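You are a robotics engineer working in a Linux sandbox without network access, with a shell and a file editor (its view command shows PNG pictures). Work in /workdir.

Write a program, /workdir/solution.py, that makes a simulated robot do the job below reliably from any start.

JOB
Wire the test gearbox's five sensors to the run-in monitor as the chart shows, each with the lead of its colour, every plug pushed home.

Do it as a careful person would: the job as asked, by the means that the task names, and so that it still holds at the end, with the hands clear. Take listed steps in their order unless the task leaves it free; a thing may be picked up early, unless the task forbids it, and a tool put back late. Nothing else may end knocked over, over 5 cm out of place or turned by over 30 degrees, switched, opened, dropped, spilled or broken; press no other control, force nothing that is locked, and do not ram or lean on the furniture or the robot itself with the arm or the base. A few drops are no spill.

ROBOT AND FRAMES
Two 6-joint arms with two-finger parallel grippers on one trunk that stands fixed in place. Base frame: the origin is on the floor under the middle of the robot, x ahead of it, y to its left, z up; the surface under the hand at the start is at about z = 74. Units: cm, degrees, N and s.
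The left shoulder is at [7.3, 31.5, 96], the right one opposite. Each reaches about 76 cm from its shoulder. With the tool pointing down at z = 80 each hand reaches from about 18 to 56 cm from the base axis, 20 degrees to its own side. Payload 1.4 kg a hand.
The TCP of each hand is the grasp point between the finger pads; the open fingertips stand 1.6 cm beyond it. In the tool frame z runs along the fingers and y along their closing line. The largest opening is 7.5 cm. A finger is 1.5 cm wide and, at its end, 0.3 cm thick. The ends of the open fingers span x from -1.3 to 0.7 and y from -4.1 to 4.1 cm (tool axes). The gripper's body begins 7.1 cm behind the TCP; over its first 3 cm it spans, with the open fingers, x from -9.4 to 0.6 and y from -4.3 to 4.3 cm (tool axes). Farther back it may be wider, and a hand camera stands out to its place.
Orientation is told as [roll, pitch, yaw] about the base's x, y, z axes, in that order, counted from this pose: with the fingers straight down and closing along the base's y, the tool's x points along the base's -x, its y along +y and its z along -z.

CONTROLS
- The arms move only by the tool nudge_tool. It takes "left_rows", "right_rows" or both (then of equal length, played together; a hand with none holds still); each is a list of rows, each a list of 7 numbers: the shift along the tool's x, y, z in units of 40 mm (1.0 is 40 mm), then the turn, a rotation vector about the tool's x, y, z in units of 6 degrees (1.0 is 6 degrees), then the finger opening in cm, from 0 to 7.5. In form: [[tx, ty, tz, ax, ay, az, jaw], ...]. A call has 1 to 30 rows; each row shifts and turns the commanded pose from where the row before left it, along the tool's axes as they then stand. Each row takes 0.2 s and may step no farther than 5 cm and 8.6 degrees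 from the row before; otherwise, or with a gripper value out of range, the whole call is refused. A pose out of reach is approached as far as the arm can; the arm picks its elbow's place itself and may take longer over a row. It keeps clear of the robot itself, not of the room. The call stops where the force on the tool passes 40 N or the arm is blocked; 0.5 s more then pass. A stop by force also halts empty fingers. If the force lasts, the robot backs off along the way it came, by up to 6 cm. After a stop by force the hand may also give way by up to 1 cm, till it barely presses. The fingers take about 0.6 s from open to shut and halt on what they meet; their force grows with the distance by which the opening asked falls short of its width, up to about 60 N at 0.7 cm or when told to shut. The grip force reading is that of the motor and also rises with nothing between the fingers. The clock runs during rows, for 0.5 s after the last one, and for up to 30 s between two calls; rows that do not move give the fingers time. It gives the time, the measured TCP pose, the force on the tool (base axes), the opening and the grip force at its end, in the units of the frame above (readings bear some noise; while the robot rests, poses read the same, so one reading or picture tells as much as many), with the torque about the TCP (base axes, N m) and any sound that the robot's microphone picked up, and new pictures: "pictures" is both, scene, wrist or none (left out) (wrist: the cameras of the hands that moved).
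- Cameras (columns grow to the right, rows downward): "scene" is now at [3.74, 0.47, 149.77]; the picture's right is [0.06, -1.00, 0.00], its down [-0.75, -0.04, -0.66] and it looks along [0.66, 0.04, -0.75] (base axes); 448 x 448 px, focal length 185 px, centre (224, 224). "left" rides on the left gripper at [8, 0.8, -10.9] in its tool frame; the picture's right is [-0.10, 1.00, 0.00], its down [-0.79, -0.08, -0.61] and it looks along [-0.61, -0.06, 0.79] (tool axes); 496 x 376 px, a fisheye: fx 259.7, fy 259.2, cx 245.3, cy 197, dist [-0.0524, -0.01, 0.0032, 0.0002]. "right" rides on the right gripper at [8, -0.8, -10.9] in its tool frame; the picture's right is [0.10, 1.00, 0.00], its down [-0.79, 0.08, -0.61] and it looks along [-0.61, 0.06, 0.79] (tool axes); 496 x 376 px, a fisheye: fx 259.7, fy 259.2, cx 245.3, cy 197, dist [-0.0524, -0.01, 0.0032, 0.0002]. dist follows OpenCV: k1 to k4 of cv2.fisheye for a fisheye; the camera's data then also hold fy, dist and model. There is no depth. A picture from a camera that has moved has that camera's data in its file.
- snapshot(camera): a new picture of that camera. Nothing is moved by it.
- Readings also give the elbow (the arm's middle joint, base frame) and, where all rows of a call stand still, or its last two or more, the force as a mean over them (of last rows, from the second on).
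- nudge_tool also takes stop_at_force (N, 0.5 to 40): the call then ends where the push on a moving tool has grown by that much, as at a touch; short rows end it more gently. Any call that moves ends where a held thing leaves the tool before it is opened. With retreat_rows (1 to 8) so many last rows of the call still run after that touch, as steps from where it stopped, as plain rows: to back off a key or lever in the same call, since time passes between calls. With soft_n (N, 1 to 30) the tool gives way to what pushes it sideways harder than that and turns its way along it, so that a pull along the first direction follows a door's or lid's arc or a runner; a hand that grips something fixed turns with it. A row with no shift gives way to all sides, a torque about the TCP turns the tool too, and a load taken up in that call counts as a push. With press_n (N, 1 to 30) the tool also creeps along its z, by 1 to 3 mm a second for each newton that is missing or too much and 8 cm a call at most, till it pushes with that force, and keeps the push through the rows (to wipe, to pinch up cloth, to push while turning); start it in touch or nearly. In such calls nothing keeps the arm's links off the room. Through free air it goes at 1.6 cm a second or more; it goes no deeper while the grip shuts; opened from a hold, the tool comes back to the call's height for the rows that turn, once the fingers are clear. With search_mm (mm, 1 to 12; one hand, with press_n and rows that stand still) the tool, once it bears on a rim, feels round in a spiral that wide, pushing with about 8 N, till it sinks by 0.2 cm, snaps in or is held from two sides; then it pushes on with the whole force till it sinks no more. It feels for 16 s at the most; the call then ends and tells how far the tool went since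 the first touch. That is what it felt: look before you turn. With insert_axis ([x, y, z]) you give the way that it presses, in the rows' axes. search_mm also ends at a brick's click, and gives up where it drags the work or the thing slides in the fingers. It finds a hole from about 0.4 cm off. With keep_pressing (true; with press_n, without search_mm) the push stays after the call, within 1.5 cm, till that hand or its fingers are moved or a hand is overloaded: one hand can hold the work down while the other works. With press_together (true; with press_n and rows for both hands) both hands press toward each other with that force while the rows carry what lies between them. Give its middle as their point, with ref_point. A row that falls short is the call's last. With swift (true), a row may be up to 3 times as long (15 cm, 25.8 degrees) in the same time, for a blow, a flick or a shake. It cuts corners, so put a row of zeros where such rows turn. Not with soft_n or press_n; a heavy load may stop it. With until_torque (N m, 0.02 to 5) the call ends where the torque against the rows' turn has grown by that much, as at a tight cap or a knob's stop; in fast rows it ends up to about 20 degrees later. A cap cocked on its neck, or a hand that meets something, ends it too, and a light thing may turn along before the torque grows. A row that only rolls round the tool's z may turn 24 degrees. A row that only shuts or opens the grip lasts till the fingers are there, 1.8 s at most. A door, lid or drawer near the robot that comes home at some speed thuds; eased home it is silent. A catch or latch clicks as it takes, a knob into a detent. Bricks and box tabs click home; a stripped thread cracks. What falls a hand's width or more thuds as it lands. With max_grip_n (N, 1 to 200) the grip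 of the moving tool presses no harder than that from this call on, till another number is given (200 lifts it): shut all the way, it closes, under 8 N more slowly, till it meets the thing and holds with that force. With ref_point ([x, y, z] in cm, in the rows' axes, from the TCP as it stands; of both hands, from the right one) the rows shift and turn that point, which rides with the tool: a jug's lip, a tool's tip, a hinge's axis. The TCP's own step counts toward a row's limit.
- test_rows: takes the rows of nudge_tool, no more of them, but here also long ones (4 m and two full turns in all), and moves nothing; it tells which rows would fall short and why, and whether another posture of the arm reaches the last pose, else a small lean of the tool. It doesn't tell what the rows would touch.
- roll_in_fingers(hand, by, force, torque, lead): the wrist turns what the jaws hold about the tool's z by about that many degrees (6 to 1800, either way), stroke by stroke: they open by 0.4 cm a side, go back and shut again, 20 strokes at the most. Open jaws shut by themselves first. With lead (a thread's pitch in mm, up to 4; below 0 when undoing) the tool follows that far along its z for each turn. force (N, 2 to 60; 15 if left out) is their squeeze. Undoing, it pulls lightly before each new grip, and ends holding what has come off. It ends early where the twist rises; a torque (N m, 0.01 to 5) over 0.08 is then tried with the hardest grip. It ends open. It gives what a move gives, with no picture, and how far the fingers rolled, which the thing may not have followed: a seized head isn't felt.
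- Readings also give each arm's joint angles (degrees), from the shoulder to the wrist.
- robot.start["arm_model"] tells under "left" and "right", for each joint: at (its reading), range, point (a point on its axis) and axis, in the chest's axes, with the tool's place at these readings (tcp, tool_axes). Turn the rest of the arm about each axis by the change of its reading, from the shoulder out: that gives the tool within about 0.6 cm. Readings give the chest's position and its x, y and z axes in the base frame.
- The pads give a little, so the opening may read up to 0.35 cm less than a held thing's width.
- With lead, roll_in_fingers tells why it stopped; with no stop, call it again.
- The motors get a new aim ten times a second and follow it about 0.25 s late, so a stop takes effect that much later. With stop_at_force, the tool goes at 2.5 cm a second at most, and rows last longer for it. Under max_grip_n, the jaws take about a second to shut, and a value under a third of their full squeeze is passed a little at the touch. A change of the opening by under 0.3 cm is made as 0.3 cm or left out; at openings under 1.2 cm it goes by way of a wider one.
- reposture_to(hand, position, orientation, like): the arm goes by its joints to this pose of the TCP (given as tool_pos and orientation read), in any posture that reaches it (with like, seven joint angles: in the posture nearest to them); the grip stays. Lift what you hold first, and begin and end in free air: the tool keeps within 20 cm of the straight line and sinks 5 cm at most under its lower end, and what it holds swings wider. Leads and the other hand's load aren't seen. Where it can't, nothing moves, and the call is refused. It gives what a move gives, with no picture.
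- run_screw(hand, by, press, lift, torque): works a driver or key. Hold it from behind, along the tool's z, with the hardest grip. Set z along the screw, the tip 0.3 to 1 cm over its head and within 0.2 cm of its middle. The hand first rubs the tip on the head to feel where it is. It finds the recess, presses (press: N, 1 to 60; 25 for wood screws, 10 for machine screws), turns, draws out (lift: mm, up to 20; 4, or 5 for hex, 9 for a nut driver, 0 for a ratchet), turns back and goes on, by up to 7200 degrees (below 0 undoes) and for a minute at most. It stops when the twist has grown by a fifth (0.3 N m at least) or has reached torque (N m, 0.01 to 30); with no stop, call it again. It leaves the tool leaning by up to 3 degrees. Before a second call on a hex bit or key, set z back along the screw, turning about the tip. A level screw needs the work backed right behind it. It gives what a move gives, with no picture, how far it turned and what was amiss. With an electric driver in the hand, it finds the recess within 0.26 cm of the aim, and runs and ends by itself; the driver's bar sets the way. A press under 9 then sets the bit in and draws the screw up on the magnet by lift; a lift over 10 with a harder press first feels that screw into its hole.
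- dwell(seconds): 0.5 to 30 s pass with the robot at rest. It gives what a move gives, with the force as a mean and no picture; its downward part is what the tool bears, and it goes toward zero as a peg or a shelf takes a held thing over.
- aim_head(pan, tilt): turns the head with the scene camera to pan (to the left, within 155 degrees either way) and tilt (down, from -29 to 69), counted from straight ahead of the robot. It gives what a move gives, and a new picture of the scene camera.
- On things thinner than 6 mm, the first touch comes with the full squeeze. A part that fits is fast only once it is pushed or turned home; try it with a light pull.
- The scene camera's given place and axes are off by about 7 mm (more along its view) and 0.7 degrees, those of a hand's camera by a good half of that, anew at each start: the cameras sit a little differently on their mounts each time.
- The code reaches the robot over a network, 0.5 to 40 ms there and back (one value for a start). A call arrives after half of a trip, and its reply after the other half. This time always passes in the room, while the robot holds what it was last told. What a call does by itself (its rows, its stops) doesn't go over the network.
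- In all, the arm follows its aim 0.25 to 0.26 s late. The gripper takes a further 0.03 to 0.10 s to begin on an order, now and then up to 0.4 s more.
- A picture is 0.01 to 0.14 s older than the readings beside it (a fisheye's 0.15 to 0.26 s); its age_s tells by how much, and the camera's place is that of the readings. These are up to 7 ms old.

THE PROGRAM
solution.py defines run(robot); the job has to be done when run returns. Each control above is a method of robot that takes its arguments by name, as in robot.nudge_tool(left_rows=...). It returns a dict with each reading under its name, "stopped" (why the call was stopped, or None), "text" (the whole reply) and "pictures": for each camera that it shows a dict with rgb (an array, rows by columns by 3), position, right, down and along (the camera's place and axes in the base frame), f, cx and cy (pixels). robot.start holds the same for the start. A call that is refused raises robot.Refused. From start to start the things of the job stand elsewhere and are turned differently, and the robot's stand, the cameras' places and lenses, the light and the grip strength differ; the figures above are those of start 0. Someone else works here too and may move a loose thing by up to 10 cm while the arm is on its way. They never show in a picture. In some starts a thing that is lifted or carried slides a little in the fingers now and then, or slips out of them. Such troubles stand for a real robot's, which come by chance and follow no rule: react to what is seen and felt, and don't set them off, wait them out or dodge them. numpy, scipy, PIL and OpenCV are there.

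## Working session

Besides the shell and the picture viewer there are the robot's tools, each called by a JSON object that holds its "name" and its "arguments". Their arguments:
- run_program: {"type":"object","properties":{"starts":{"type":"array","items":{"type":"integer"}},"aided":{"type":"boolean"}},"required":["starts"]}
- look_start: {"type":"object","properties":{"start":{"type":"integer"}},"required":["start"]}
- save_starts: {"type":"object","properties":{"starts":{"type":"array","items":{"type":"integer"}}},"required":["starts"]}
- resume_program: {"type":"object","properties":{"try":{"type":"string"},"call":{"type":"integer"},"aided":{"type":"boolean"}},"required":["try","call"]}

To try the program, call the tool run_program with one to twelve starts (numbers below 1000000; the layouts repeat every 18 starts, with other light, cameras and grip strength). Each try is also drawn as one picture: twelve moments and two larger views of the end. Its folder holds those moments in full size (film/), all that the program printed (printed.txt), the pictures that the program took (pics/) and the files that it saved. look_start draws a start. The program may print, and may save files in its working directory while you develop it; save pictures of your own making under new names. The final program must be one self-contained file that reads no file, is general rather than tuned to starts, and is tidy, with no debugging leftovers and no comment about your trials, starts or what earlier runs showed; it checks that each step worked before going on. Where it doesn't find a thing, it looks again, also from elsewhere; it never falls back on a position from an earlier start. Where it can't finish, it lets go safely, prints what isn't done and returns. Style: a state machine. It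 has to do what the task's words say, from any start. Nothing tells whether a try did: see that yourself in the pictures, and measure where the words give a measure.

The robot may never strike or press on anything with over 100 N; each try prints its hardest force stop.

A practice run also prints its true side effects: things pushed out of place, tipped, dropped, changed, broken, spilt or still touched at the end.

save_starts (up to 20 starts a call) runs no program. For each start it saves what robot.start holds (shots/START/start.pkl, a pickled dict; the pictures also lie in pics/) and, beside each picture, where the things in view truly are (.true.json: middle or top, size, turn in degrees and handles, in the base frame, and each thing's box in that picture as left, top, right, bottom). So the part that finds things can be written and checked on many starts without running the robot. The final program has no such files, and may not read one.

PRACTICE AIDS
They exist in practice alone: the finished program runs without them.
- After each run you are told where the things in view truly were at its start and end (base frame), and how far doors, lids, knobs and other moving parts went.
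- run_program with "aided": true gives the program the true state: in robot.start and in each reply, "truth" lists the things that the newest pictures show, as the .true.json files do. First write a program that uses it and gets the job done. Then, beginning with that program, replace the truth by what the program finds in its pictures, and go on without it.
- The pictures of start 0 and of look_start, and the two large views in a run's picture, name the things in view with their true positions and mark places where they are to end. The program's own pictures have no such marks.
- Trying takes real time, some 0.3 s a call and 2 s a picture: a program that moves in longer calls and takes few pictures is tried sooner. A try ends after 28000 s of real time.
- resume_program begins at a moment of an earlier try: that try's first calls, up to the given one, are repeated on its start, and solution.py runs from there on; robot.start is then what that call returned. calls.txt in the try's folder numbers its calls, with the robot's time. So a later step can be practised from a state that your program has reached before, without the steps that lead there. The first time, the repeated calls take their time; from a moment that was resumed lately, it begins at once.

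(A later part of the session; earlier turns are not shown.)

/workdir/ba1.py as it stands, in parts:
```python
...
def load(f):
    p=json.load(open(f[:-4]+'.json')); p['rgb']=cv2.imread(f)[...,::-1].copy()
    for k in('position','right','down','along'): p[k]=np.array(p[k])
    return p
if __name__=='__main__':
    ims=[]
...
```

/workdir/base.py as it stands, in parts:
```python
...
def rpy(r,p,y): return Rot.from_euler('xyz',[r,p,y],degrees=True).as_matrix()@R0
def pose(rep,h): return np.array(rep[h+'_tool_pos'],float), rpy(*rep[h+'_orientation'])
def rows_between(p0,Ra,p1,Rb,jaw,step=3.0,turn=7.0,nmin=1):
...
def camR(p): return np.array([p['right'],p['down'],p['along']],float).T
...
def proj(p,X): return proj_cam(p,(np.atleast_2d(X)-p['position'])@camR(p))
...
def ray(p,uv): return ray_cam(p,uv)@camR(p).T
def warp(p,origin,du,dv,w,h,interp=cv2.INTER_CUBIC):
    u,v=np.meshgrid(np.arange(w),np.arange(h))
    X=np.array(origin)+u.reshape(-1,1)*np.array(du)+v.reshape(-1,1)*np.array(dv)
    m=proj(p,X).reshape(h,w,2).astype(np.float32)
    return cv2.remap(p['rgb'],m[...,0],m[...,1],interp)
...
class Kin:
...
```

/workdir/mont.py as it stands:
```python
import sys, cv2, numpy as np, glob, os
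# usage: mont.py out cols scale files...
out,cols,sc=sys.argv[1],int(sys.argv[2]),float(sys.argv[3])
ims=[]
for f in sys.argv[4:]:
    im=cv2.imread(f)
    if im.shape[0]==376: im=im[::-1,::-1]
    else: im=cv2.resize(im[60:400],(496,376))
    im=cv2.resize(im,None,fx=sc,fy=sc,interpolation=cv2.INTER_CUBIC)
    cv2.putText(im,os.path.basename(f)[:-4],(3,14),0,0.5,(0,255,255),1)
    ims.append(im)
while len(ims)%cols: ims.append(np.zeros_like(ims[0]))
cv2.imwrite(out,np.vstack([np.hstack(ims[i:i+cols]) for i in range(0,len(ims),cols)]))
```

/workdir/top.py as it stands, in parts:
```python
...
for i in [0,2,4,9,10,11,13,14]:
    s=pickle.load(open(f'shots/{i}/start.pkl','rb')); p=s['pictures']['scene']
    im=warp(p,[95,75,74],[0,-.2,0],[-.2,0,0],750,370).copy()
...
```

View /workdir/v/m.png

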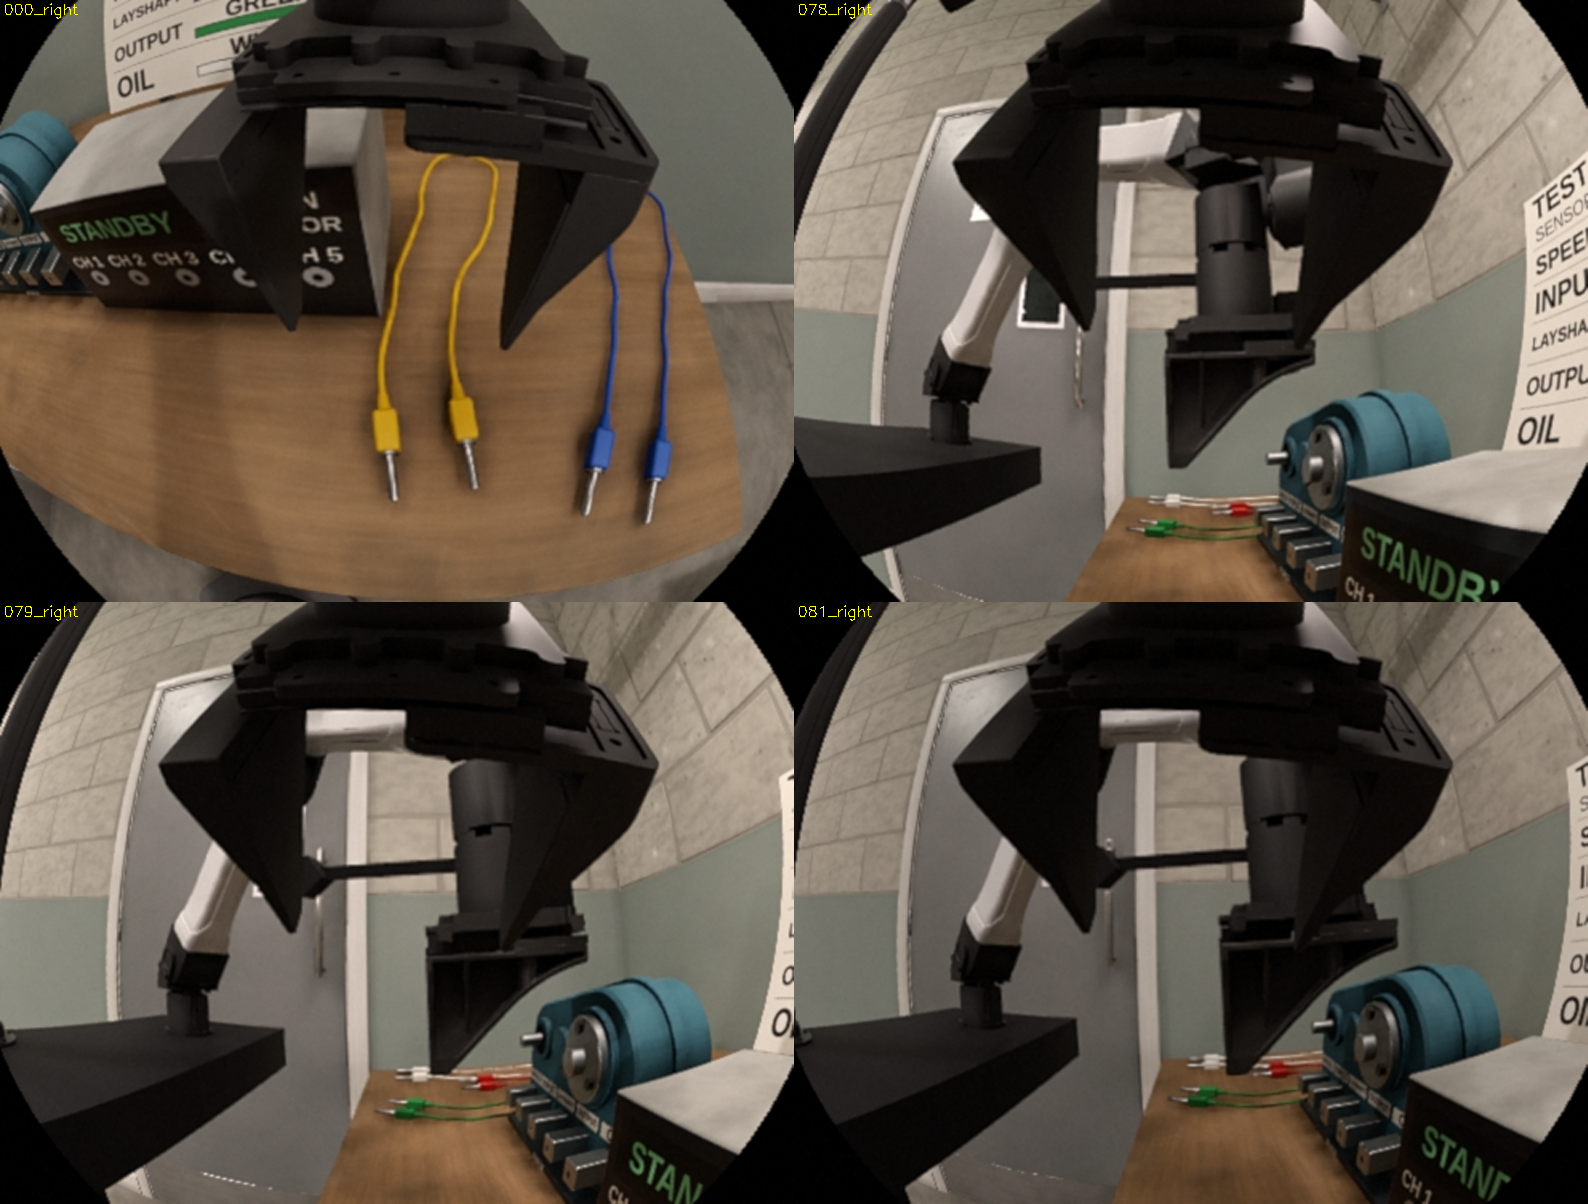

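```bash
cd /workdir; cat > solution.py <<'E'
import sys; sys.path.insert(0,'/workdir')
from base import *
np.set_printoptions(precision=2,suppress=True,linewidth=200)
def run(robot):
    log=[]; K={h:Kin(robot.start,h) for h in('left','right')}; cmd={}
    def repo(h,p,o):
        r=robot.reposture_to(hand=h,position=p,orientation=o); cmd[h]=(np.array(p,float),rpy(*o))
    def go(h,p,o,jaw=7.5,pic='wrist'):
        R=rpy(*o); kw={h+'_rows':rows_between(*cmd[h],np.array(p,float),R,jaw)+[[0,0,0,0,0,0,jaw]]*2}
        if pic: kw['pictures']=pic
        r=robot.nudge_tool(**kw); cmd[h]=(np.array(p,float),R)
        if pic: log.append((h,r))
        if r['stopped']: print(p,o,r['stopped'])
    repo('left',[36,35,92],[0,-20,0]); repo('right',[36,-35,92],[0,-20,0])
    for h,s in(('left',1),('right',-1)):
        for p,o in [([38,20,92],[0,-70,0]),([38,8,92],[0,-75,0]),([38,0,93],[0,-70,-10]),([38,-6,91],[0,-65,0]),([42,-4,84],[0,-55,0]),([42,4,82],[0,-55,0]),([42,12,82],[0,-55,0]),([42,20,82],[0,-55,0]),([42,26,82],[0,-55,0]),
                    ([40,26,88],[0,-55,-25]),([38,20,88],[0,-55,-45]),([36,10,88],[0,-55,-60]),([36,10,88],[0,-50,-20]),([36,8,88],[0,-50,20]),([36,8,88],[0,-30,20]),([32,10,88],[0,-20,0]),([32,10,96],[0,-5,0]),([32,0,96],[0,-20,-30]),([32,20,96],[0,-20,-30]),([32,20,100],[0,-50,-20]),([34,12,94],[15,-60,-20]),([34,12,94],[-15,-60,0])]:
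            go(h,[p[0],s*p[1],p[2]],[s*o[0],o[1],s*o[2]])
        go(h,[36,s*38,92],[0,-20,0],pic=None)
    pickle.dump((robot.start,log),open('log.pkl','wb'))
E
```

```text
(no output)
```

{"name": "run_program", "arguments": {"starts": [0,12,4]}}

```text
start 0: the program ran to its end; ended at 84 s after 48 calls; force stops 0; side effects: none; picture: runs/006_start0/film.png
truly, at the start (base frame, cm): yellow lead middle [55.6, -32.2, 74.3]; yellow plug middle [37.6, -28.8, 74.7], turned -81.0 degrees; yellow plug middle [38.4, -33.5, 74.7], turned -81.0 degrees; red lead middle [65.4, 47.9, 74.3]; red plug middle [47.8, 51.6, 74.7], turned -94.0 degrees; red plug middle [47.4, 46.8, 74.7], turned -94.0 degrees; blue lead middle [52.2, -49.5, 74.3]; blue plug middle [35.9, -41.8, 74.7], turned -108.0 degrees; blue plug middle [34.4, -46.4, 74.7], turned -108.0 degrees; green lead middle [52.2, 36.1, 74.3]; green plug middle [35.5, 40.1, 74.7], turned -109.0 degrees; green plug middle [33.9, 35.6, 74.7], turned -109.0 degrees; white lead middle [54.3, 56.7, 74.3]; white plug middle [36.5, 59.9, 74.7], turned -92.0 degrees; white plug middle [36.3, 55.1, 74.7], turned -92.0 degrees
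truly, at the end (base frame, cm): yellow lead middle [55.6, -32.2, 74.3]; yellow plug middle [37.6, -28.8, 74.7], turned -81.0 degrees; yellow plug middle [38.4, -33.5, 74.7], turned -81.0 degrees; red lead middle [65.4, 47.9, 74.3]; red plug middle [47.4, 46.8, 74.7], turned -94.0 degrees; blue lead middle [52.2, -49.5, 74.3]; blue plug middle [35.9, -41.8, 74.7], turned -108.0 degrees; blue plug middle [34.4, -46.4, 74.7], turned -108.0 degrees; green lead middle [52.2, 36.1, 74.3]; green plug middle [35.5, 40.1, 74.7], turned -109.0 degrees; green plug middle [33.9, 35.6, 74.7], turned -109.0 degrees; white lead middle [54.3, 56.7, 74.3]; white plug middle [36.3, 55.1, 74.7], turned -92.0 degrees

start 12: the program ran to its end; ended at 85 s after 48 calls; force stops 0; side effects: none; picture: runs/006_start12/film.png
truly, at the start (base frame, cm): yellow lead middle [64.2, -44.1, 74.3]; yellow plug middle [50.4, -32.5, 74.7], turned -123.0 degrees; yellow plug middle [47.8, -36.5, 74.7], turned -123.0 degrees; red lead middle [55.0, 44.0, 74.3]; red plug middle [38.3, 50.6, 74.7], turned -104.0 degrees; red plug middle [37.1, 45.9, 74.7], turned -104.0 degrees; blue lead middle [55.7, -35.1, 74.6]; blue plug middle [39.1, -40.8, 74.7], turned -66.0 degrees; blue plug middle [41.1, -45.2, 74.7], turned -66.0 degrees; green lead middle [49.5, 35.0, 74.4]; green plug middle [39.8, 28.4, 74.7], turned -106.0 degrees; green plug middle [38.4, 23.8, 74.7], turned -106.0 degrees; white lead middle [53.3, 57.3, 74.3]; white plug middle [35.6, 61.0, 74.7], turned -94.0 degrees; white plug middle [35.3, 56.3, 74.7], turned -94.0 degrees
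truly, at the end (base frame, cm): yellow lead middle [64.2, -44.1, 74.3]; yellow plug middle [50.4, -32.5, 74.7], turned -123.0 degrees; yellow plug middle [47.8, -36.5, 74.7], turned -123.0 degrees; red lead middle [55.0, 44.0, 74.3]; red plug middle [38.3, 50.6, 74.7], turned -104.0 degrees; red plug middle [37.1, 45.9, 74.7], turned -104.0 degrees; blue lead middle [55.7, -35.1, 74.6]; blue plug middle [39.1, -40.8, 74.7], turned -66.0 degrees; blue plug middle [41.1, -45.2, 74.7], turned -66.0 degrees; green lead middle [49.5, 35.0, 74.4]; green plug middle [39.8, 28.4, 74.7], turned -106.0 degrees; green plug middle [38.4, 23.8, 74.7], turned -106.0 degrees; white lead middle [53.3, 57.3, 74.3]; white plug middle [35.3, 56.3, 74.7], turned -94.0 degrees

start 4: the program ran to its end; ended at 84 s after 48 calls; force stops 0; side effects: none; picture: runs/006_start4/film.png
truly, at the start (base frame, cm): yellow lead middle [57.2, -25.5, 74.3]; yellow plug middle [39.0, -27.1, 74.7], turned -61.0 degrees; yellow plug middle [41.4, -31.3, 74.7], turned -61.0 degrees; red lead middle [62.3, 51.5, 74.3]; red plug middle [44.6, 54.8, 74.7], turned -93.0 degrees; red plug middle [44.3, 50.0, 74.7], turned -93.0 degrees; blue lead middle [56.7, -42.1, 74.3]; blue plug middle [38.7, -42.7, 74.7], turned -80.0 degrees; blue plug middle [39.5, -47.4, 74.7], turned -80.0 degrees; green lead middle [57.4, 42.3, 74.3]; green plug middle [39.9, 44.5, 74.7], turned -97.0 degrees; green plug middle [39.3, 39.8, 74.7], turned -97.0 degrees; white lead middle [53.9, 60.7, 74.3]; white plug middle [36.1, 63.6, 74.7], turned -92.0 degrees; white plug middle [35.9, 58.8, 74.7], turned -92.0 degrees
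truly, at the end (base frame, cm): yellow lead middle [57.2, -25.5, 74.3]; yellow plug middle [39.0, -27.1, 74.7], turned -61.0 degrees; yellow plug middle [41.4, -31.3, 74.7], turned -61.0 degrees; red lead middle [62.3, 51.5, 74.3]; red plug middle [44.3, 50.0, 74.7], turned -93.0 degrees; blue lead middle [56.7, -42.1, 74.3]; blue plug middle [38.7, -42.7, 74.7], turned -80.0 degrees; blue plug middle [39.5, -47.4, 74.7], turned -80.0 degrees; green lead middle [57.4, 42.3, 74.3]; green plug middle [39.9, 44.5, 74.7], turned -97.0 degrees; green plug middle [39.3, 39.8, 74.7], turned -97.0 degrees; white lead middle [53.9, 60.7, 74.3]; white plug middle [36.1, 63.6, 74.7], turned -92.0 degrees
```

```bash
cd /workdir; A=($(ls runs/006_start12/pics/*left.png)); B=($(ls runs/006_start4/pics/*right.png)); python3 mont.py v/m.png 3 1.05 ${A[1]} ${A[2]} ${A[3]} ${A[6]} ${A[8]} ${A[12]} ${B[2]} ${B[6]} ${B[8]}
```

```text
(no output)
```

View /workdir/v/m.png

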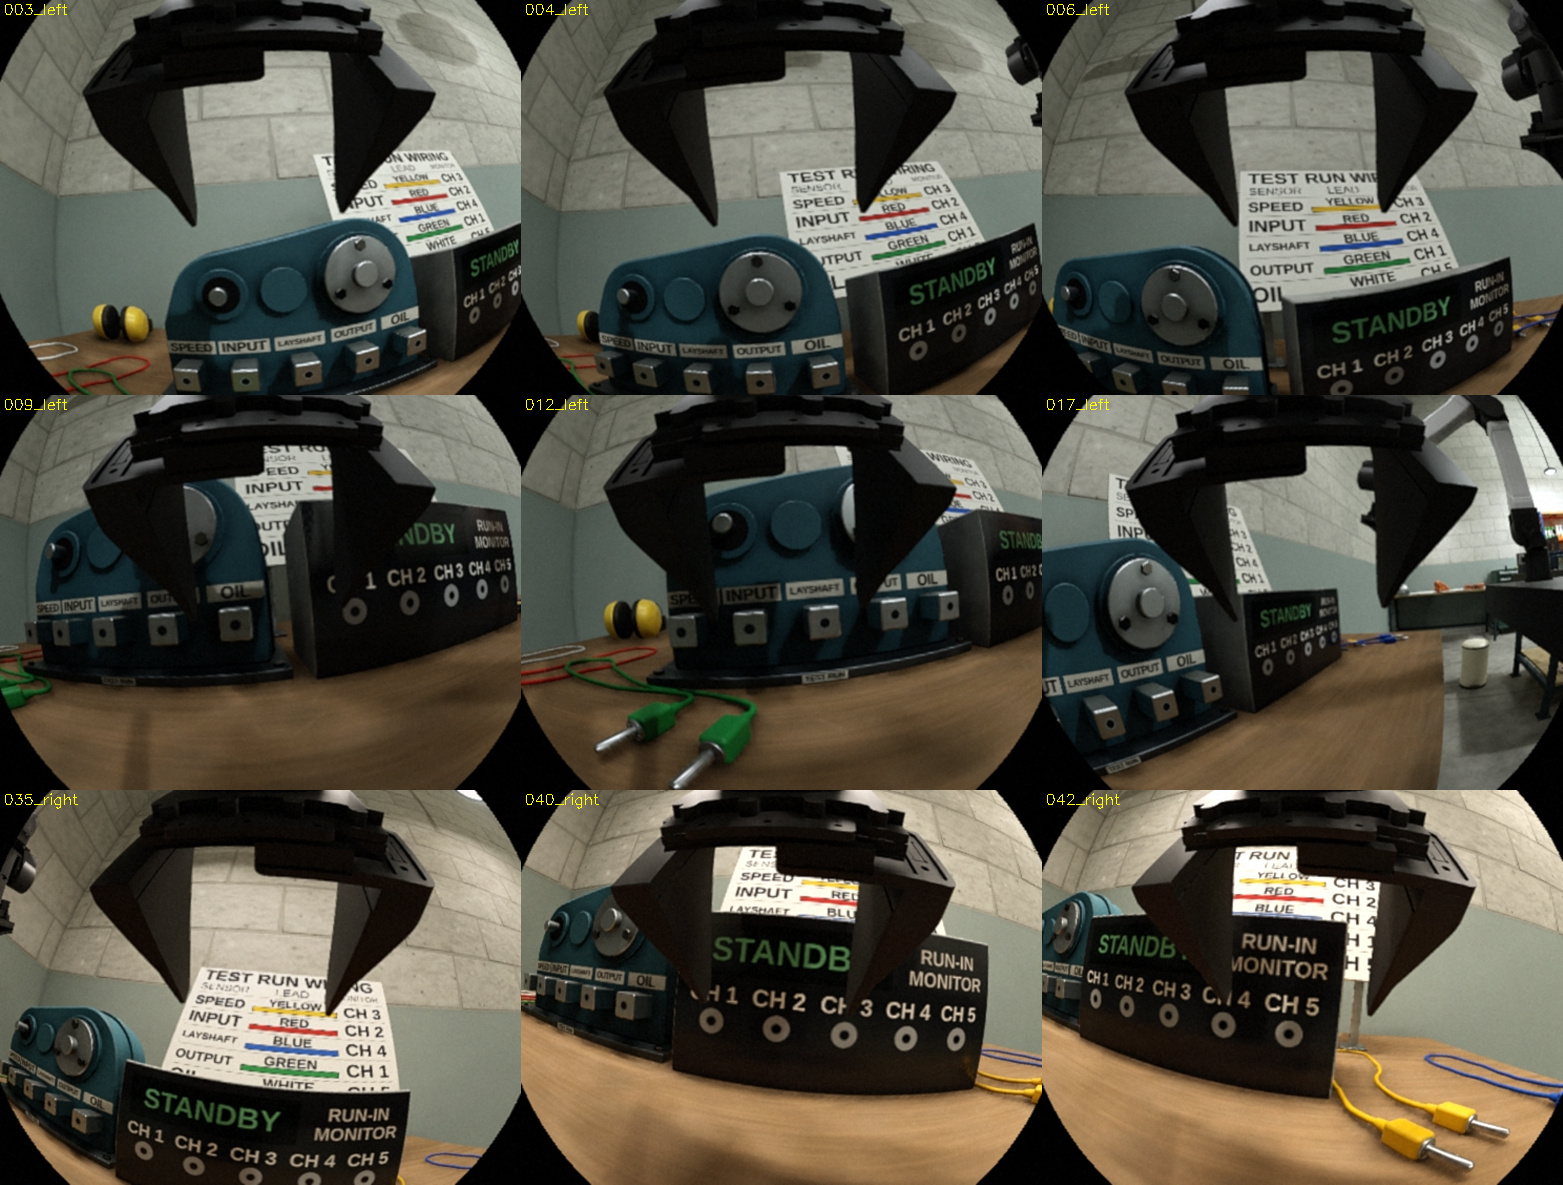

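```bash
cd /workdir; cat > ba2.py <<'E'
from base import *
from scipy.optimize import least_squares
from scipy import ndimage as ndi
np.set_printoptions(precision=2,suppress=True,linewidth=200)
def withpose(p,pos,R):
    q=dict(p); q['position']=pos; q['right'],q['down'],q['along']=R.T; return q
def perturb(p,d):
    return withpose(p,p['position']+d[:3],Rot.from_rotvec(d[3:],degrees=True).as_matrix()@camR(p))
S=0.07
def kernels():
    n=15; y,x=np.mgrid[-n:n+1,-n:n+1]*S; r=np.hypot(x,y); a=np.arctan2(y,x)
    ks=[(r<0.24)]
    for k in range(8): ks.append((r>0.52)&(r<0.85)&(np.cos(a-k*np.pi/4)>np.cos(np.pi/7)))
    return [(k/k.sum()).astype(np.float32) for k in ks]
KS=kernels()
def hole_cands(p,x0):
    im=warp(p,[x0,42,91],[0,-S,0],[0,0,-S],int(78/S),int(20/S),cv2.INTER_LINEAR)
    g=im.astype(np.float32).mean(2)
    f=[cv2.filter2D(g,-1,k) for k in KS]
    sc=np.log((np.min(f[1:],0)+4)/(f[0]+4))
    pk=(sc==ndi.maximum_filter(sc,11))&(sc>0.3)
    v,u=np.nonzero(pk)
    X=np.c_[np.full(len(u),x0),42-u*S,91-v*S]
    return proj(p,X),sc[v,u],X
def refine_hole(p,X,s=0.04):
    for it in range(2):
        n=25; g=warp(p,X+[0,n*s,n*s],[0,-s,0],[0,0,-s],2*n+1,2*n+1).astype(np.float32).mean(2)
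        y,x=np.mgrid[-n:n+1,-n:n+1]*s; r=np.hypot(x,y)
        hi=np.percentile(g[(r>.5)&(r<.8)],25); lo=g[r<.2].mean()
        w=np.clip((hi-g)/max(hi-lo,1)-.25,0,.6)*(r<.58)
        if w.sum()<1: return None
        X=X+[0,-(w*x).sum()/w.sum(),-(w*y).sum()/w.sum()]
    return proj(p,X)[0]
def model(par):
    x0,y0,sm,sg,gap,dx,zm,zg=par
    return np.array([[x0+dx,y0+gap+sg*(4-i),zg] for i in range(5)]+[[x0,y0-sm*i,zm] for i in range(5)])
def solve(p,X,uv,sig=(1,1,1,4,4,4)):
    f=lambda d: np.r_[((proj(perturb(p,d),X)-uv)/.5).ravel(),d/np.array(sig)]
    r=least_squares(f,np.zeros(6)); return r.x,r.cost
def match(p,M):
    uv,sc,X=hole_cands(p,M[5,0]); 
    if len(uv)<3: return None
    best=None; Mp=proj(p,M); 
    rr=ray(p,Mp); Mx=p['position']+rr*((M[5,0]-p['position'][0])/rr[:,0])[:,None]
    for i in range(len(X)):
        for j in range(10):
            t=X[i]-Mx[j]
            if abs(t[1])>2.5 or abs(t[2])>4.5: continue
            pairs={j:i}; d=np.zeros(6)
            for k in sorted(range(10),key=lambda k:abs(M[k,1]-M[j,1]))[1:]:
                js=list(pairs); 
                if len(js)==1: pred=Mx[k]+t
                else:
                    A=np.c_[np.ones(len(js)),Mx[js,1]]; w=1/(1+np.abs(Mx[js,1]-Mx[k,1]))
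                    c=np.linalg.lstsq(A*w[:,None],(X[[pairs[a] for a in js]]-Mx[js])*w[:,None],rcond=None)[0]; pred=Mx[k]+c[0]+c[1]*Mx[k,1]
                e=np.linalg.norm((X-pred)*[1,1,2],axis=1); b=e.argmin()
                if e[b]<1.1: pairs[k]=b
            s=sum(min(sc[b],1) for b in pairs.values())
            if len(pairs)>=4 and(best is None or s>best[0]): best=(s,pairs)
    if best is None: return None
    js=list(best[1]); U=uv[[best[1][a] for a in js]]
    d,c=solve(p,M[js],U); q=perturb(p,d); out={}
    for a,u in zip(js,U):
        r=ray(q,u)[0]; Xr=q['position']+r*(M[a,0]-q['position'][0])/r[0]; u2=refine_hole(q,Xr)
        if u2 is not None and r[0]>.55: out[a]=u2
    return out,d
def edges(q,M,H=13.4,W=27.4):
    # bottom and top edge points of the monitor
    out=[]; yc=M[7,1]; x0=M[7,0]
    for z,sgn,name in((74,1,'b'),(74+H,-1,'t')):
        for y in yc+np.linspace(-11.5,11.5,12):
            g=warp(q,[x0,y+.4,z+1.0*sgn],[0,-.1,0],[0,0,-.04*sgn],9,50).astype(np.float32).mean(2).mean(1)
            lo=g[:8].mean(); hi=g[-10:].mean()
            if hi<lo+25 or lo>70: continue
            dg=np.gradient(ndi.gaussian_filter1d(g,1.5)); k=dg.argmax()
            if k<3 or k>46: continue
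            k=k+.5*(dg[k-1]-dg[k+1])/(dg[k-1]-2*dg[k]+dg[k+1])
            out.append((name,proj(q,[x0,y,z+sgn*(1-.04*k)])[0]))
    return out
if __name__=='__main__':
    allo=[]
    for st,x0,y0 in((0,48.3,-3.0),(12,48.3,-3),(4,48.3,2.5)):
        s,log=pickle.load(open(f'runs/006_start{st}/log.pkl','rb'))
        M=model([x0,y0,5.2,5.3,9.3,0,78.7,78.7]); 
        for h,r in log:
            p=r['pictures'][h]; m=match(p,M)
            if m and len(m[0])>=4:
                print(st,h,sorted(m[0]),m[1]); allo.append((st,h,r,m[0],m[1]))
    pickle.dump(allo,open('v/obs.pkl','wb'))
E
python3 ba2.py | awk 'NR%3==0'
```

```text
0 left [1, 2, 3, 5, 6, 7, 8, 9] [-1.8  -1.98  0.3   3.74  3.49  3.69]
0 left [0, 1, 2, 3, 4, 5, 6, 7, 8, 9] [ 0.28  1.12 -0.07  2.28  0.24 -2.82]
0 left [0, 1, 2, 3, 4, 5] [ 0.29  0.01  0.05  1.8  -0.52 -1.48]
0 left [0, 1, 2, 3, 4, 5, 6, 7] [ 0.93  0.87 -0.23  1.5  -0.97 -3.06]
0 left [3, 4, 6, 7, 8, 9] [ 0.37  0.8  -0.2   0.52 -0.16 -2.67]
0 left [0, 1, 2, 3, 4, 5] [ 0.93 -0.06 -0.75  0.43 -1.06 -2.45]
0 left [0, 1, 2, 3, 4, 5, 6, 7, 8] [ 0.75  0.98 -0.28  2.17 -0.73 -2.57]
0 right [0, 1, 2, 3, 4, 5, 6, 7, 8] [ 0.79 -0.74 -0.78 -0.59  2.61 -0.2 ]
0 right [1, 2, 3, 4, 5, 6, 7, 8, 9] [ 0.33 -0.81 -0.63  0.06  3.26 -0.9 ]
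0 right [5, 6, 7, 8, 9] [ 0.34 -0.36 -0.61  2.77  3.13 -0.08]
0 right [5, 6, 7, 8] [ 0.3  -1.38 -1.01  1.84  4.64  0.5 ]
0 right [2, 3, 4, 5, 6, 7, 8] [ 0.33  0.09 -0.39 -0.64  1.3  -3.03]
0 right [2, 3, 4, 5, 6, 7, 8, 9] [-0.14 -0.03 -0.21 -1.17  2.5  -3.42]
0 right [1, 2, 3, 4, 5, 6, 7, 8, 9] [ 0.23 -0.72 -0.55 -0.24  3.33  0.11]
12 left [0, 1, 2, 3, 4, 5, 6, 7, 8] [ 1.12  0.29 -0.2  -1.02 -1.23 -0.48]
12 left [1, 2, 3, 4, 5, 6, 7, 8, 9] [ 0.75  0.09 -0.11 -0.56 -0.48  0.04]
12 left [0, 1, 2, 3, 4, 5, 6] [ 1.32 -0.39 -0.1  -0.3  -0.37  0.89]
12 left [0, 1, 2, 3, 4] [ 0.94 -0.9  -0.26  0.04 -0.78  1.8 ]
12 left [0, 1, 2, 3, 4, 5, 6, 7] [ 1.11  0.81 -0.28 -1.02 -1.17 -0.96]
12 left [0, 1, 2, 3, 4, 6, 7] [ 1.31  0.51 -1.18 -0.65 -1.43 -0.22]
12 left [0, 1, 2, 3, 4, 5, 6] [ 1.33  0.09 -0.86 -0.97 -1.4   0.19]
12 right [3, 4, 5, 6, 7, 8, 9] [-0.46  0.29  0.16 -1.04  0.27  0.02]
12 right [0, 1, 2, 3, 4, 5, 6, 7, 8, 9] [ 0.16  0.93 -0.01 -0.92 -0.35 -0.58]
12 right [2, 3, 4, 5, 6, 7, 8, 9] [-0.42  0.58  0.12 -1.   -0.38 -0.29]
12 right [5, 6, 7, 8, 9] [ 0.07  0.07  0.12 -0.71 -0.85 -0.01]
12 right [2, 3, 4, 5, 6, 7, 8, 9] [-0.28  0.36  0.23 -0.74 -0.82  0.3 ]
12 right [0, 1, 2, 3, 4, 5, 6, 7, 9] [-0.14  1.16  0.2  -0.93 -0.94 -0.32]
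12 right [5, 6, 7, 8, 9] [ 0.01  0.07  0.13 -0.43 -0.96  0.55]
12 right [1, 2, 3, 4, 5, 6, 7, 8, 9] [-0.46  0.65  0.32 -1.3  -0.72 -0.69]
4 left [3, 5, 6, 7, 8, 9] [ 1.05  0.85 -0.47  3.22 -0.1   0.7 ]
4 left [0, 1, 2, 3, 4, 5, 6, 7, 8, 9] [ 0.74  1.24 -0.35  3.71  1.47 -1.  ]
4 left [0, 1, 2, 3, 4, 5] [ 0.98  0.05 -0.43  2.53  1.74  0.34]
4 left [0, 1, 2, 3, 4, 5, 6, 7, 8] [ 1.36  1.15 -0.57  2.79  0.31 -1.65]
4 left [0, 1, 2, 3, 4, 7, 8, 9] [ 1.07  1.33 -0.67  2.28  0.31 -2.22]
4 left [0, 1, 2, 3, 4, 5] [ 0.98  0.42 -0.97  2.57  0.03 -1.28]
4 left [0, 1, 2, 3, 4, 5, 6, 7, 8, 9] [ 1.29  1.13 -0.69  3.31  0.43 -0.46]
4 right [5, 6, 7, 8, 9] [ 0.33 -0.78 -0.29  0.8   0.85  0.87]
4 right [2, 3, 4, 5, 6, 7, 8, 9] [-0.31  0.62  0.32  0.22 -1.58  1.33]
4 right [5, 6, 7, 8, 9] [ 0.14  0.04  0.51 -1.36 -2.92  1.06]
4 right [3, 4, 5, 6, 7, 8, 9] [-0.33  0.39  0.29  1.39 -1.07  2.49]
4 right [4, 5, 6, 7, 8, 9] [ 0.47  1.01 -0.18  1.8  -2.33  1.97]
4 right [5, 6, 7, 8, 9] [ 0.59 -0.23  0.01  0.27 -3.76  2.56]
```

```bash
cd /workdir; cat > ba3.py <<'E'
from ba2 import *
from scipy.sparse import lil_matrix
obs=[o for o in pickle.load(open('v/obs.pkl','rb')) if len(o[3])>=5]
starts=[0,12,4]
G=np.array([5.2,5.3,9.3,0,78.7,78.7,13.4]); XY=np.array([[48.3,-3],[48.3,-3],[48.3,2.5]])
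D=np.array([o[4] for o in obs])
def mod(G,xy): return model([*xy,*G[:6]])
ed=[[] for o in obs]; keep=[dict(o[3]) for o in obs]
def res_one(i,G,XY,d,prior=True):
    st,h,r,_,_=obs[i]; M=mod(G,XY[starts.index(st)]); q=perturb(r['pictures'][h],d); js=list(keep[i])
    out=[((proj(q,M[js])-np.array([keep[i][j] for j in js]))/.3).ravel()]
    if ed[i]:
        rr=ray(q,[e[1] for e in ed[i]]); t=(M[7,0]-q['position'][0])/rr[:,0]
        z=q['position'][2]+t*rr[:,2]; out.append((z-np.array([74 if e[0]=='b' else 74+G[6] for e in ed[i]]))/t*260/.5)
    out.append(d/np.array([.7,.7,.7,4,4,4])*.5)
    return np.concatenate(out)
for it in range(4):
    def f(x): return np.concatenate([res_one(i,x[:7],x[7:13].reshape(3,2),x[13+6*i:19+6*i]) for i in range(len(obs))])
    x=np.r_[G,XY.ravel(),D.ravel()]
    ns=[len(res_one(i,G,XY,D[i])) for i in range(len(obs))]; Sp=lil_matrix((sum(ns),len(x))); a=0
    for i,n in enumerate(ns): Sp[a:a+n,:13]=1; Sp[a:a+n,13+6*i:19+6*i]=1; a+=n
    r=least_squares(f,x,jac_sparsity=Sp,loss='soft_l1',max_nfev=40,x_scale='jac'); x=r.x; G=x[:7]; XY=x[7:13].reshape(3,2); D=x[13:].reshape(-1,6)
    print(G,XY.ravel(),np.median(np.abs(r.fun)))
    for i,(st,h,rr,_,_) in enumerate(obs):
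        M=mod(G,XY[starts.index(st)]); q=perturb(rr['pictures'][h],D[i])
        if it>0: keep[i]={j:u for j,u in keep[i].items() if np.linalg.norm(proj(q,M[j])[0]-u)<2} or keep[i]
        e=edges(q,M,G[6]); good=[]
        for nm in 'bt':
            ee=[a for a in e if a[0]==nm]
            if len(ee)<4: continue
            R=ray(q,[a[1] for a in ee]); t=(M[7,0]-q['position'][0])/R[:,0]; z=q['position'][2]+t*R[:,2]
            good+=[a for a,zz,c in zip(ee,z,R[:,0]) if abs(zz-np.median(z))<.15 and c>.5]
        ed[i]=good if sum(j>=5 for j in keep[i])>=3 else []
pickle.dump((obs,keep,ed,G,XY,D),open('v/ba.pkl','wb'))
for i,o in enumerate(obs):
    if i%2==0: print(o[0],o[1][0],len(keep[i]),len(ed[i]),np.array(o[2][o[1]+'_orientation']).round(),D[i],np.sqrt(np.mean(res_one(i,G,XY,D[i])**2)).round(2))
E
time python3 ba3.py
```

```text
[ 5.16  5.72  9.12 -0.   78.65 78.65 13.4 ] [48.46 -2.47 48.44 -2.74 48.09  2.27] 0.21502991727797868
[ 5.21  5.61  9.07 -0.   78.82 78.82 13.69] [48.38 -2.65 48.48 -2.93 48.18  2.1 ] 0.2592087846175509
[ 5.21  5.61  9.07  0.   78.83 78.82 13.69] [48.36 -2.66 48.46 -2.93 48.17  2.1 ] 0.25096364288813156
[ 5.21  5.61  9.07 -0.   78.83 78.82 13.69] [48.36 -2.66 48.46 -2.93 48.17  2.1 ] 0.25052716569007316
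0 l 7 0 [  1. -70.  -2.] [-1.01  0.72  0.36  3.15 -0.03 -0.44] 1.43
0 l 7 0 [  2. -71. -11.] [-2.02 -1.28  0.31  3.85  3.09  3.48] 1.79
0 l 10 20 [  2. -55.  -2.] [-0.01  0.98 -0.21  2.54 -0.61 -1.73] 0.85
0 l 7 18 [  1. -54.   0.] [-0.3   0.76 -0.25  2.22 -1.32 -1.15] 1.15
0 l 6 0 [ -0. -54.   1.] [-1.38  0.57  0.2   2.02 -1.    0.57] 1.09
0 l 5 0 [ -0. -55. -43.] [-1.65  0.33  0.76  2.56 -2.69  1.76] 0.56
0 l 9 19 [ -1. -49.  20.] [-0.13  0.75  0.17  1.77  0.7  -1.59] 0.96
0 l 6 18 [  1. -20.   0.] [ 0.39  0.8   0.32  0.81  0.41 -2.25] 0.34
0 l 9 23 [ -1. -19. -29.] [ 0.51  0.21  0.32  1.22  0.12 -1.67] 0.84
0 l 7 0 [  0. -49. -21.] [-1.05  0.04  0.85  2.75 -1.36 -0.64] 0.95
0 l 9 24 [-12. -60.  -3.] [-0.24  0.77  0.4   2.88 -0.66 -1.17] 1.1
0 r 9 12 [ -5. -74.   6.] [ 0.38 -0.71 -1.81 -0.17 -0.18  1.45] 0.61
0 r 10 23 [  1. -65.   0.] [ 0.68 -0.97 -0.9  -0.49  1.7   0.74] 1.02
0 r 9 18 [ -2. -54.   1.] [ 0.34 -0.76 -1.1   0.07  1.47 -0.31] 0.9
0 r 6 18 [ -1. -54.  -0.] [ 0.21 -0.22 -1.02  1.81  1.62 -0.32] 0.29
0 r 5 21 [  1. -54.  23.] [ 0.12  0.17 -0.51  3.71  3.55 -0.4 ] 0.42
0 r 8 22 [ -0. -50.  21.] [ 0.23 -0.73 -0.45  0.89  3.16  0.16] 0.31
0 r 7 19 [  1. -31. -21.] [ 0.74 -0.22  0.2  -0.11  2.49 -2.05] 0.29
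0 r 7 17 [-0. -6. -1.] [ 0.75  0.06  0.45  0.17  2.08 -2.77] 0.56
0 r 5 22 [ -0. -20.  29.] [ 0.14 -0.06  0.24  1.48  3.44 -2.45] 0.49
0 r 9 24 [-15. -59.  21.] [ 0.41 -0.84 -0.51  0.05  3.28  0.8 ] 0.38
12 l 7 0 [  1. -70.  -2.] [-0.09 -0.18  0.13 -0.01 -1.37  1.65] 1.43
12 l 6 17 [  0. -71.  -9.] [ 1.03 -0.18  0.41 -0.93 -0.49  0.84] 0.37
12 l 9 17 [  1. -55.  -0.] [ 0.78 -0.15 -0.34 -0.38 -1.54  0.67] 0.65
12 l 8 16 [  1. -54.  -0.] [ 0.66 -0.18 -0.44 -0.18 -1.84  1.42] 1.27
12 l 6 0 [  0. -54.   1.] [-0.21 -0.22  0.1   0.03 -0.86  3.39] 1.07
12 l 5 0 [ -0. -54. -43.] [-0.96 -0.58  0.47  1.06 -1.41  4.15] 0.6
12 l 8 14 [ -1. -49.  20.] [ 0.84 -0.11 -0.1  -0.28 -1.41  0.85] 1.01
12 l 8 19 [  1. -20.   0.] [ 0.5  -0.42 -0.27  0.56 -1.16  1.26] 0.85
12 l 9 22 [ -1. -19. -29.] [ 0.49 -0.75 -0.32  0.46 -0.93  1.6 ] 0.85
12 l 7 0 [  0. -49. -21.] [-0.6  -0.68  0.58  0.66 -1.82  2.24] 0.99
12 l 9 22 [-12. -60.  -3.] [ 0.48 -0.35  0.36  0.14 -0.73  1.49] 1.14
12 r 9 12 [ -3. -74.   4.] [-0.76  0.31 -1.22 -0.93 -3.65  0.09] 0.66
12 r 10 18 [  1. -65.  -0.] [-0.31  0.4  -0.08 -0.47 -1.27  0.63] 1.05
12 r 9 20 [ -2. -54.   1.] [-0.41  0.45 -0.7  -1.06 -2.57  0.26] 0.5
12 r 6 20 [ -1. -54.  -0.] [-0.27  0.44 -0.5  -0.99 -2.34 -0.18] 0.4
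12 r 5 21 [  1. -54.  23.] [-0.03  0.19  0.32 -0.88 -0.94 -0.4 ] 0.52
12 r 8 23 [  0. -50.  21.] [-0.28  0.27 -0.08 -0.71 -1.82  0.54] 0.47
12 r 9 19 [  1. -31. -21.] [ 0.05  0.73  0.04 -0.47 -1.82  0.68] 0.33
12 r 7 20 [ 0. -6. -0.] [-0.08  0.78 -0.14 -0.29 -2.31  0.64] 0.62
12 r 5 23 [ -0. -20.  29.] [-0.22  0.52  0.28 -0.99 -1.34  0.09] 0.49
12 r 9 16 [-15. -59.  21.] [-0.29  0.19  0.19 -0.88 -0.44  0.65] 0.4
4 l 7 21 [  1. -70.  -1.] [ 0.18  0.44 -0.17  3.3   2.38  0.38] 0.62
4 l 6 17 [  0. -71. -10.] [ 0.92  0.41 -0.08  3.34  0.38  0.77] 0.26
4 l 8 19 [  1. -55.  -1.] [ 0.49  0.5  -0.92  3.83 -1.3  -0.29] 0.35
4 l 9 21 [  2. -54.  -1.] [ 0.27  0.27 -0.92  3.45 -0.55  0.37] 1.1
4 l 6 0 [  0. -53.   0.] [-0.39 -0.45 -0.13  2.66  1.98  2.26] 1.28
4 l 5 0 [ -0. -55. -43.] [-0.78 -0.78  0.25  3.48  0.54  3.44] 0.63
4 l 9 21 [ -1. -49.  20.] [ 0.63  0.45 -0.39  3.45  0.16 -0.83] 0.87
4 l 8 17 [  1. -20.   0.] [ 0.31 -0.13 -0.24  3.18  0.28 -0.68] 0.91
4 l 10 22 [ -1. -19. -29.] [ 0.51 -0.17 -0.09  3.39 -0.1  -0.57] 0.81
4 l 8 22 [  0. -50. -21.] [-0.21 -0.11  0.19  3.57  0.96  0.58] 0.97
4 l 10 24 [-12. -60.  -3.] [ 0.36  0.2  -0.23  3.87  0.38  0.73] 1.01
4 r 7 12 [ -6. -74.   6.] [-1.01 -0.02 -0.79  0.24 -5.77  1.31] 0.33
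4 r 10 17 [  1. -65.  -0.] [-0.5   0.25  0.62  1.22 -1.45  1.92] 0.92
4 r 8 20 [ -2. -54.   1.] [-0.52  0.05 -0.36  0.21 -3.79  1.7 ] 0.26
4 r 5 20 [ -1. -54.   0.] [-0.23 -0.22 -0.22 -0.61 -4.9   1.25] 0.2
4 r 5 19 [  2. -54.  59.] [ 0.63  0.35  0.65  0.4  -4.63  1.54] 0.29
4 r 7 22 [  1. -50. -20.] [-0.54  0.18  0.22  1.23 -1.53  2.13] 0.27
4 r 8 19 [ -1. -20.  -0.] [-0.4   0.11 -0.46  1.55 -2.95  2.22] 0.44
4 r 8 23 [  1. -19.  29.] [-0.23  0.43 -0.57  2.05 -2.38  2.  ] 0.44
4 r 5 23 [ -0. -49.  21.] [ 0.47 -0.35  0.46 -0.11 -3.34  2.21] 0.33
4 r 8 16 [ 12. -60.   3.] [-0.1  -0.03  0.66  0.06 -3.14  1.41] 0.2
real	0m32.185s
user	0m32.203s
sys	0m0.168s
```

```bash
cd /workdir; cat > ba4.py <<'E'
from ba2 import *
obs,keep,ed,G0,XY,D=pickle.load(open('v/ba.pkl','rb'))
keep=[dict(o[3]) for o in obs]
starts=[0,12,4]
M0=model([0,0,*G0[:6]])
g=np.r_[M0.ravel(),G0[6],0,0,1,XY.ravel()]
def res(i,g,d):
    st,h,r,_,_=obs[i]; k=starts.index(st); M=g[:30].reshape(10,3)+[*g[34+2*k:36+2*k],0]
    q=perturb(r['pictures'][h],d); q['cx']+=g[31]; q['cy']+=g[32]; q['f']*=g[33]; q['fy']*=g[33]; js=list(keep[i])
    out=[((proj(q,M[js])-np.array([keep[i][j] for j in js]))/.3).ravel()]
    if ed[i]:
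        rr=ray(q,[e[1] for e in ed[i]]); t=(M[7,0]-q['position'][0])/rr[:,0]
        z=q['position'][2]+t*rr[:,2]; out.append((z-np.array([74 if e[0]=='b' else 74+g[30] for e in ed[i]]))/t*260/.7)
    out.append(d/np.array([.7,.7,.7,4,4,4])*.5)
    return np.concatenate(out)
for it in range(14):
    n=len(g); H=np.zeros((n,n)); b=np.zeros(n); keepB=[]; tot=[]
    for i in range(len(obs)):
        r=res(i,g,D[i]); w=1/np.sqrt(1+(r/1.5)**2); w[-6:]=1; tot.append(r[:-6])
        A=np.array([(res(i,g+1e-4*e,D[i])-r)/1e-4 for e in np.eye(n)]).T*w[:,None]
        B=np.array([(res(i,g,D[i]+1e-4*e)-r)/1e-4 for e in np.eye(6)]).T*w[:,None]; r=r*w
        Vi=np.linalg.inv(B.T@B); W=A.T@B; H+=A.T@A-W@Vi@W.T; b+=A.T@r-W@Vi@B.T@r; keepB.append((Vi,W,B.T@r))
    # gauge: monitor rings share x=0, CH1 y=0, equal z for CH1 & CH5
    C=[];c=[]
    for k in range(5,10): e=np.zeros(n); e[3*k]=1; C.append(e)
    e=np.zeros(n); e[16]=1; C.append(e); e=np.zeros(n); e[17]=1; e[29]=-1; C.append(e); C=np.array(C)*300
    H+=C.T@C+1e-3*np.eye(n); b+=C.T@(C@g)
    dg=-np.linalg.solve(H,b); g=g+dg
    for i,(Vi,W,br) in enumerate(keepB): D[i]-=Vi@(br+W.T@dg)
    if it==7:
        for i,(st,h,rr,_,_) in enumerate(obs):
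            k=starts.index(st); M=g[:30].reshape(10,3)+[*g[34+2*k:36+2*k],0]; q=perturb(rr['pictures'][h],D[i])
            keep[i]={j:u for j,u in keep[i].items() if np.linalg.norm(proj(q,M[j])[0]-u)<2} or keep[i]
print(np.median(np.abs(np.concatenate(tot)))); print(g[:30].reshape(10,3)); np.set_printoptions(precision=4); print(g[30:]); np.set_printoptions(precision=2)
pickle.dump((obs,keep,ed,g,D),open('v/ba4.pkl','wb'))
for i,o in enumerate(obs):
    if i%4==0: print(o[0],o[1][0],len(keep[i]),len(ed[i]),np.array(o[2][o[1]+'_orientation']).round(),D[i],np.sqrt(np.mean(res(i,g,D[i])**2)).round(2))
E
time python3 ba4.py
```

```text
0.14970365860752585
[[  0.01  30.91  78.76]
 [  0.01  25.68  78.77]
 [  0.    20.25  78.79]
 [ -0.    14.63  78.8 ]
 [  0.     9.01  78.81]
 [ -0.     0.    78.83]
 [ -0.    -5.21  78.82]
 [  0.   -10.42  78.83]
 [ -0.   -15.63  78.83]
 [ -0.   -20.83  78.83]]
[13.686  -0.6867  0.4824  0.9989 48.0839 -2.8473 48.1114 -3.1242 47.9336  1.925 ]
0 l 7 0 [  1. -70.  -2.] [-0.46  0.84  0.18  2.55  0.25 -1.72] 0.2
0 l 10 20 [  2. -55.  -2.] [-0.19  0.88 -0.23  2.43 -0.7  -2.13] 0.22
0 l 6 0 [ -0. -54.   1.] [-0.31  0.67  0.11  1.57 -0.75 -1.7 ] 0.16
0 l 9 19 [ -1. -49.  20.] [-0.19  0.79  0.11  1.5   0.65 -2.19] 0.23
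0 l 9 23 [ -1. -19. -29.] [ 0.55  0.42  0.11  0.56  0.19 -2.28] 0.33
0 l 9 24 [-12. -60.  -3.] [ 0.02  0.78  0.4   2.48 -0.31 -1.85] 0.17
0 r 10 23 [  1. -65.   0.] [ 0.59 -1.03 -0.95 -0.65  1.61  0.29] 0.34
0 r 6 18 [ -1. -54.  -0.] [-0.06 -0.35 -0.99  1.83  1.59 -0.62] 0.27
0 r 8 22 [ -0. -50.  21.] [-0.01 -0.87 -0.49  0.87  2.96 -0.05] 0.23
0 r 7 17 [-0. -6. -1.] [ 0.53 -0.01  0.4  -0.07  1.96 -2.98] 0.43
0 r 9 24 [-15. -59.  21.] [ 0.12 -0.91 -0.61 -0.    2.91  0.5 ] 0.21
12 l 6 17 [  0. -71.  -9.] [ 0.7  -0.35  0.29 -0.98 -0.88  0.6 ] 0.26
12 l 8 16 [  1. -54.  -0.] [ 0.59 -0.25 -0.4  -0.34 -1.67  0.74] 0.21
12 l 5 0 [ -0. -54. -43.] [ 0.51 -0.34 -0.14 -0.37 -0.94  1.2 ] 0.15
12 l 8 19 [  1. -20.   0.] [ 0.56 -0.35 -0.39  0.1  -1.03  0.63] 0.21
12 l 7 0 [  0. -49. -21.] [ 0.27 -0.17 -0.12 -0.54 -1.55  0.79] 0.13
12 r 9 12 [ -3. -74.   4.] [-0.76  0.21 -0.26 -0.94 -1.52 -0.22] 0.39
12 r 9 20 [ -2. -54.   1.] [-0.69  0.31 -0.68 -1.11 -2.65 -0.02] 0.26
12 r 5 21 [  1. -54.  23.] [-0.34  0.03  0.29 -0.81 -1.11 -0.55] 0.38
12 r 9 19 [  1. -31. -21.] [-0.18  0.67  0.02 -0.72 -1.81  0.31] 0.18
12 r 5 23 [ -0. -20.  29.] [-0.48  0.24  0.21 -0.88 -1.49  0.12] 0.41
4 l 8 21 [  1. -70.  -1.] [ 0.24  0.31 -0.19  3.1   2.51 -0.07] 0.23
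4 l 8 19 [  1. -55.  -1.] [ 0.32  0.37 -0.91  3.78 -1.36 -0.56] 0.22
4 l 6 0 [  0. -53.   0.] [ 0.22 -0.16 -0.21  2.33  2.03  0.19] 0.12
4 l 9 21 [ -1. -49.  20.] [ 0.52  0.46 -0.48  3.24 -0.04 -1.33] 0.17
4 l 10 22 [ -1. -19. -29.] [ 0.5   0.04 -0.26  2.78 -0.09 -1.14] 0.42
4 l 10 24 [-12. -60.  -3.] [ 0.52  0.2  -0.2   3.55  0.65  0.14] 0.18
4 r 10 17 [  1. -65.  -0.] [-0.67  0.24  0.42  1.05 -1.98  1.44] 0.2
4 r 5 20 [ -1. -54.   0.] [-0.43 -0.37 -0.2  -0.55 -4.97  1.07] 0.18
4 r 7 22 [  1. -50. -20.] [-0.69  0.08  0.21  1.14 -1.6   1.82] 0.22
4 r 8 23 [  1. -19.  29.] [-0.42  0.35 -0.62  1.93 -2.56  1.85] 0.36
4 r 8 16 [ 12. -60.   3.] [-0.38 -0.13  0.52  0.05 -3.56  1.15] 0.18
real	0m8.481s
user	0m8.539s
sys	0m0.124s
```

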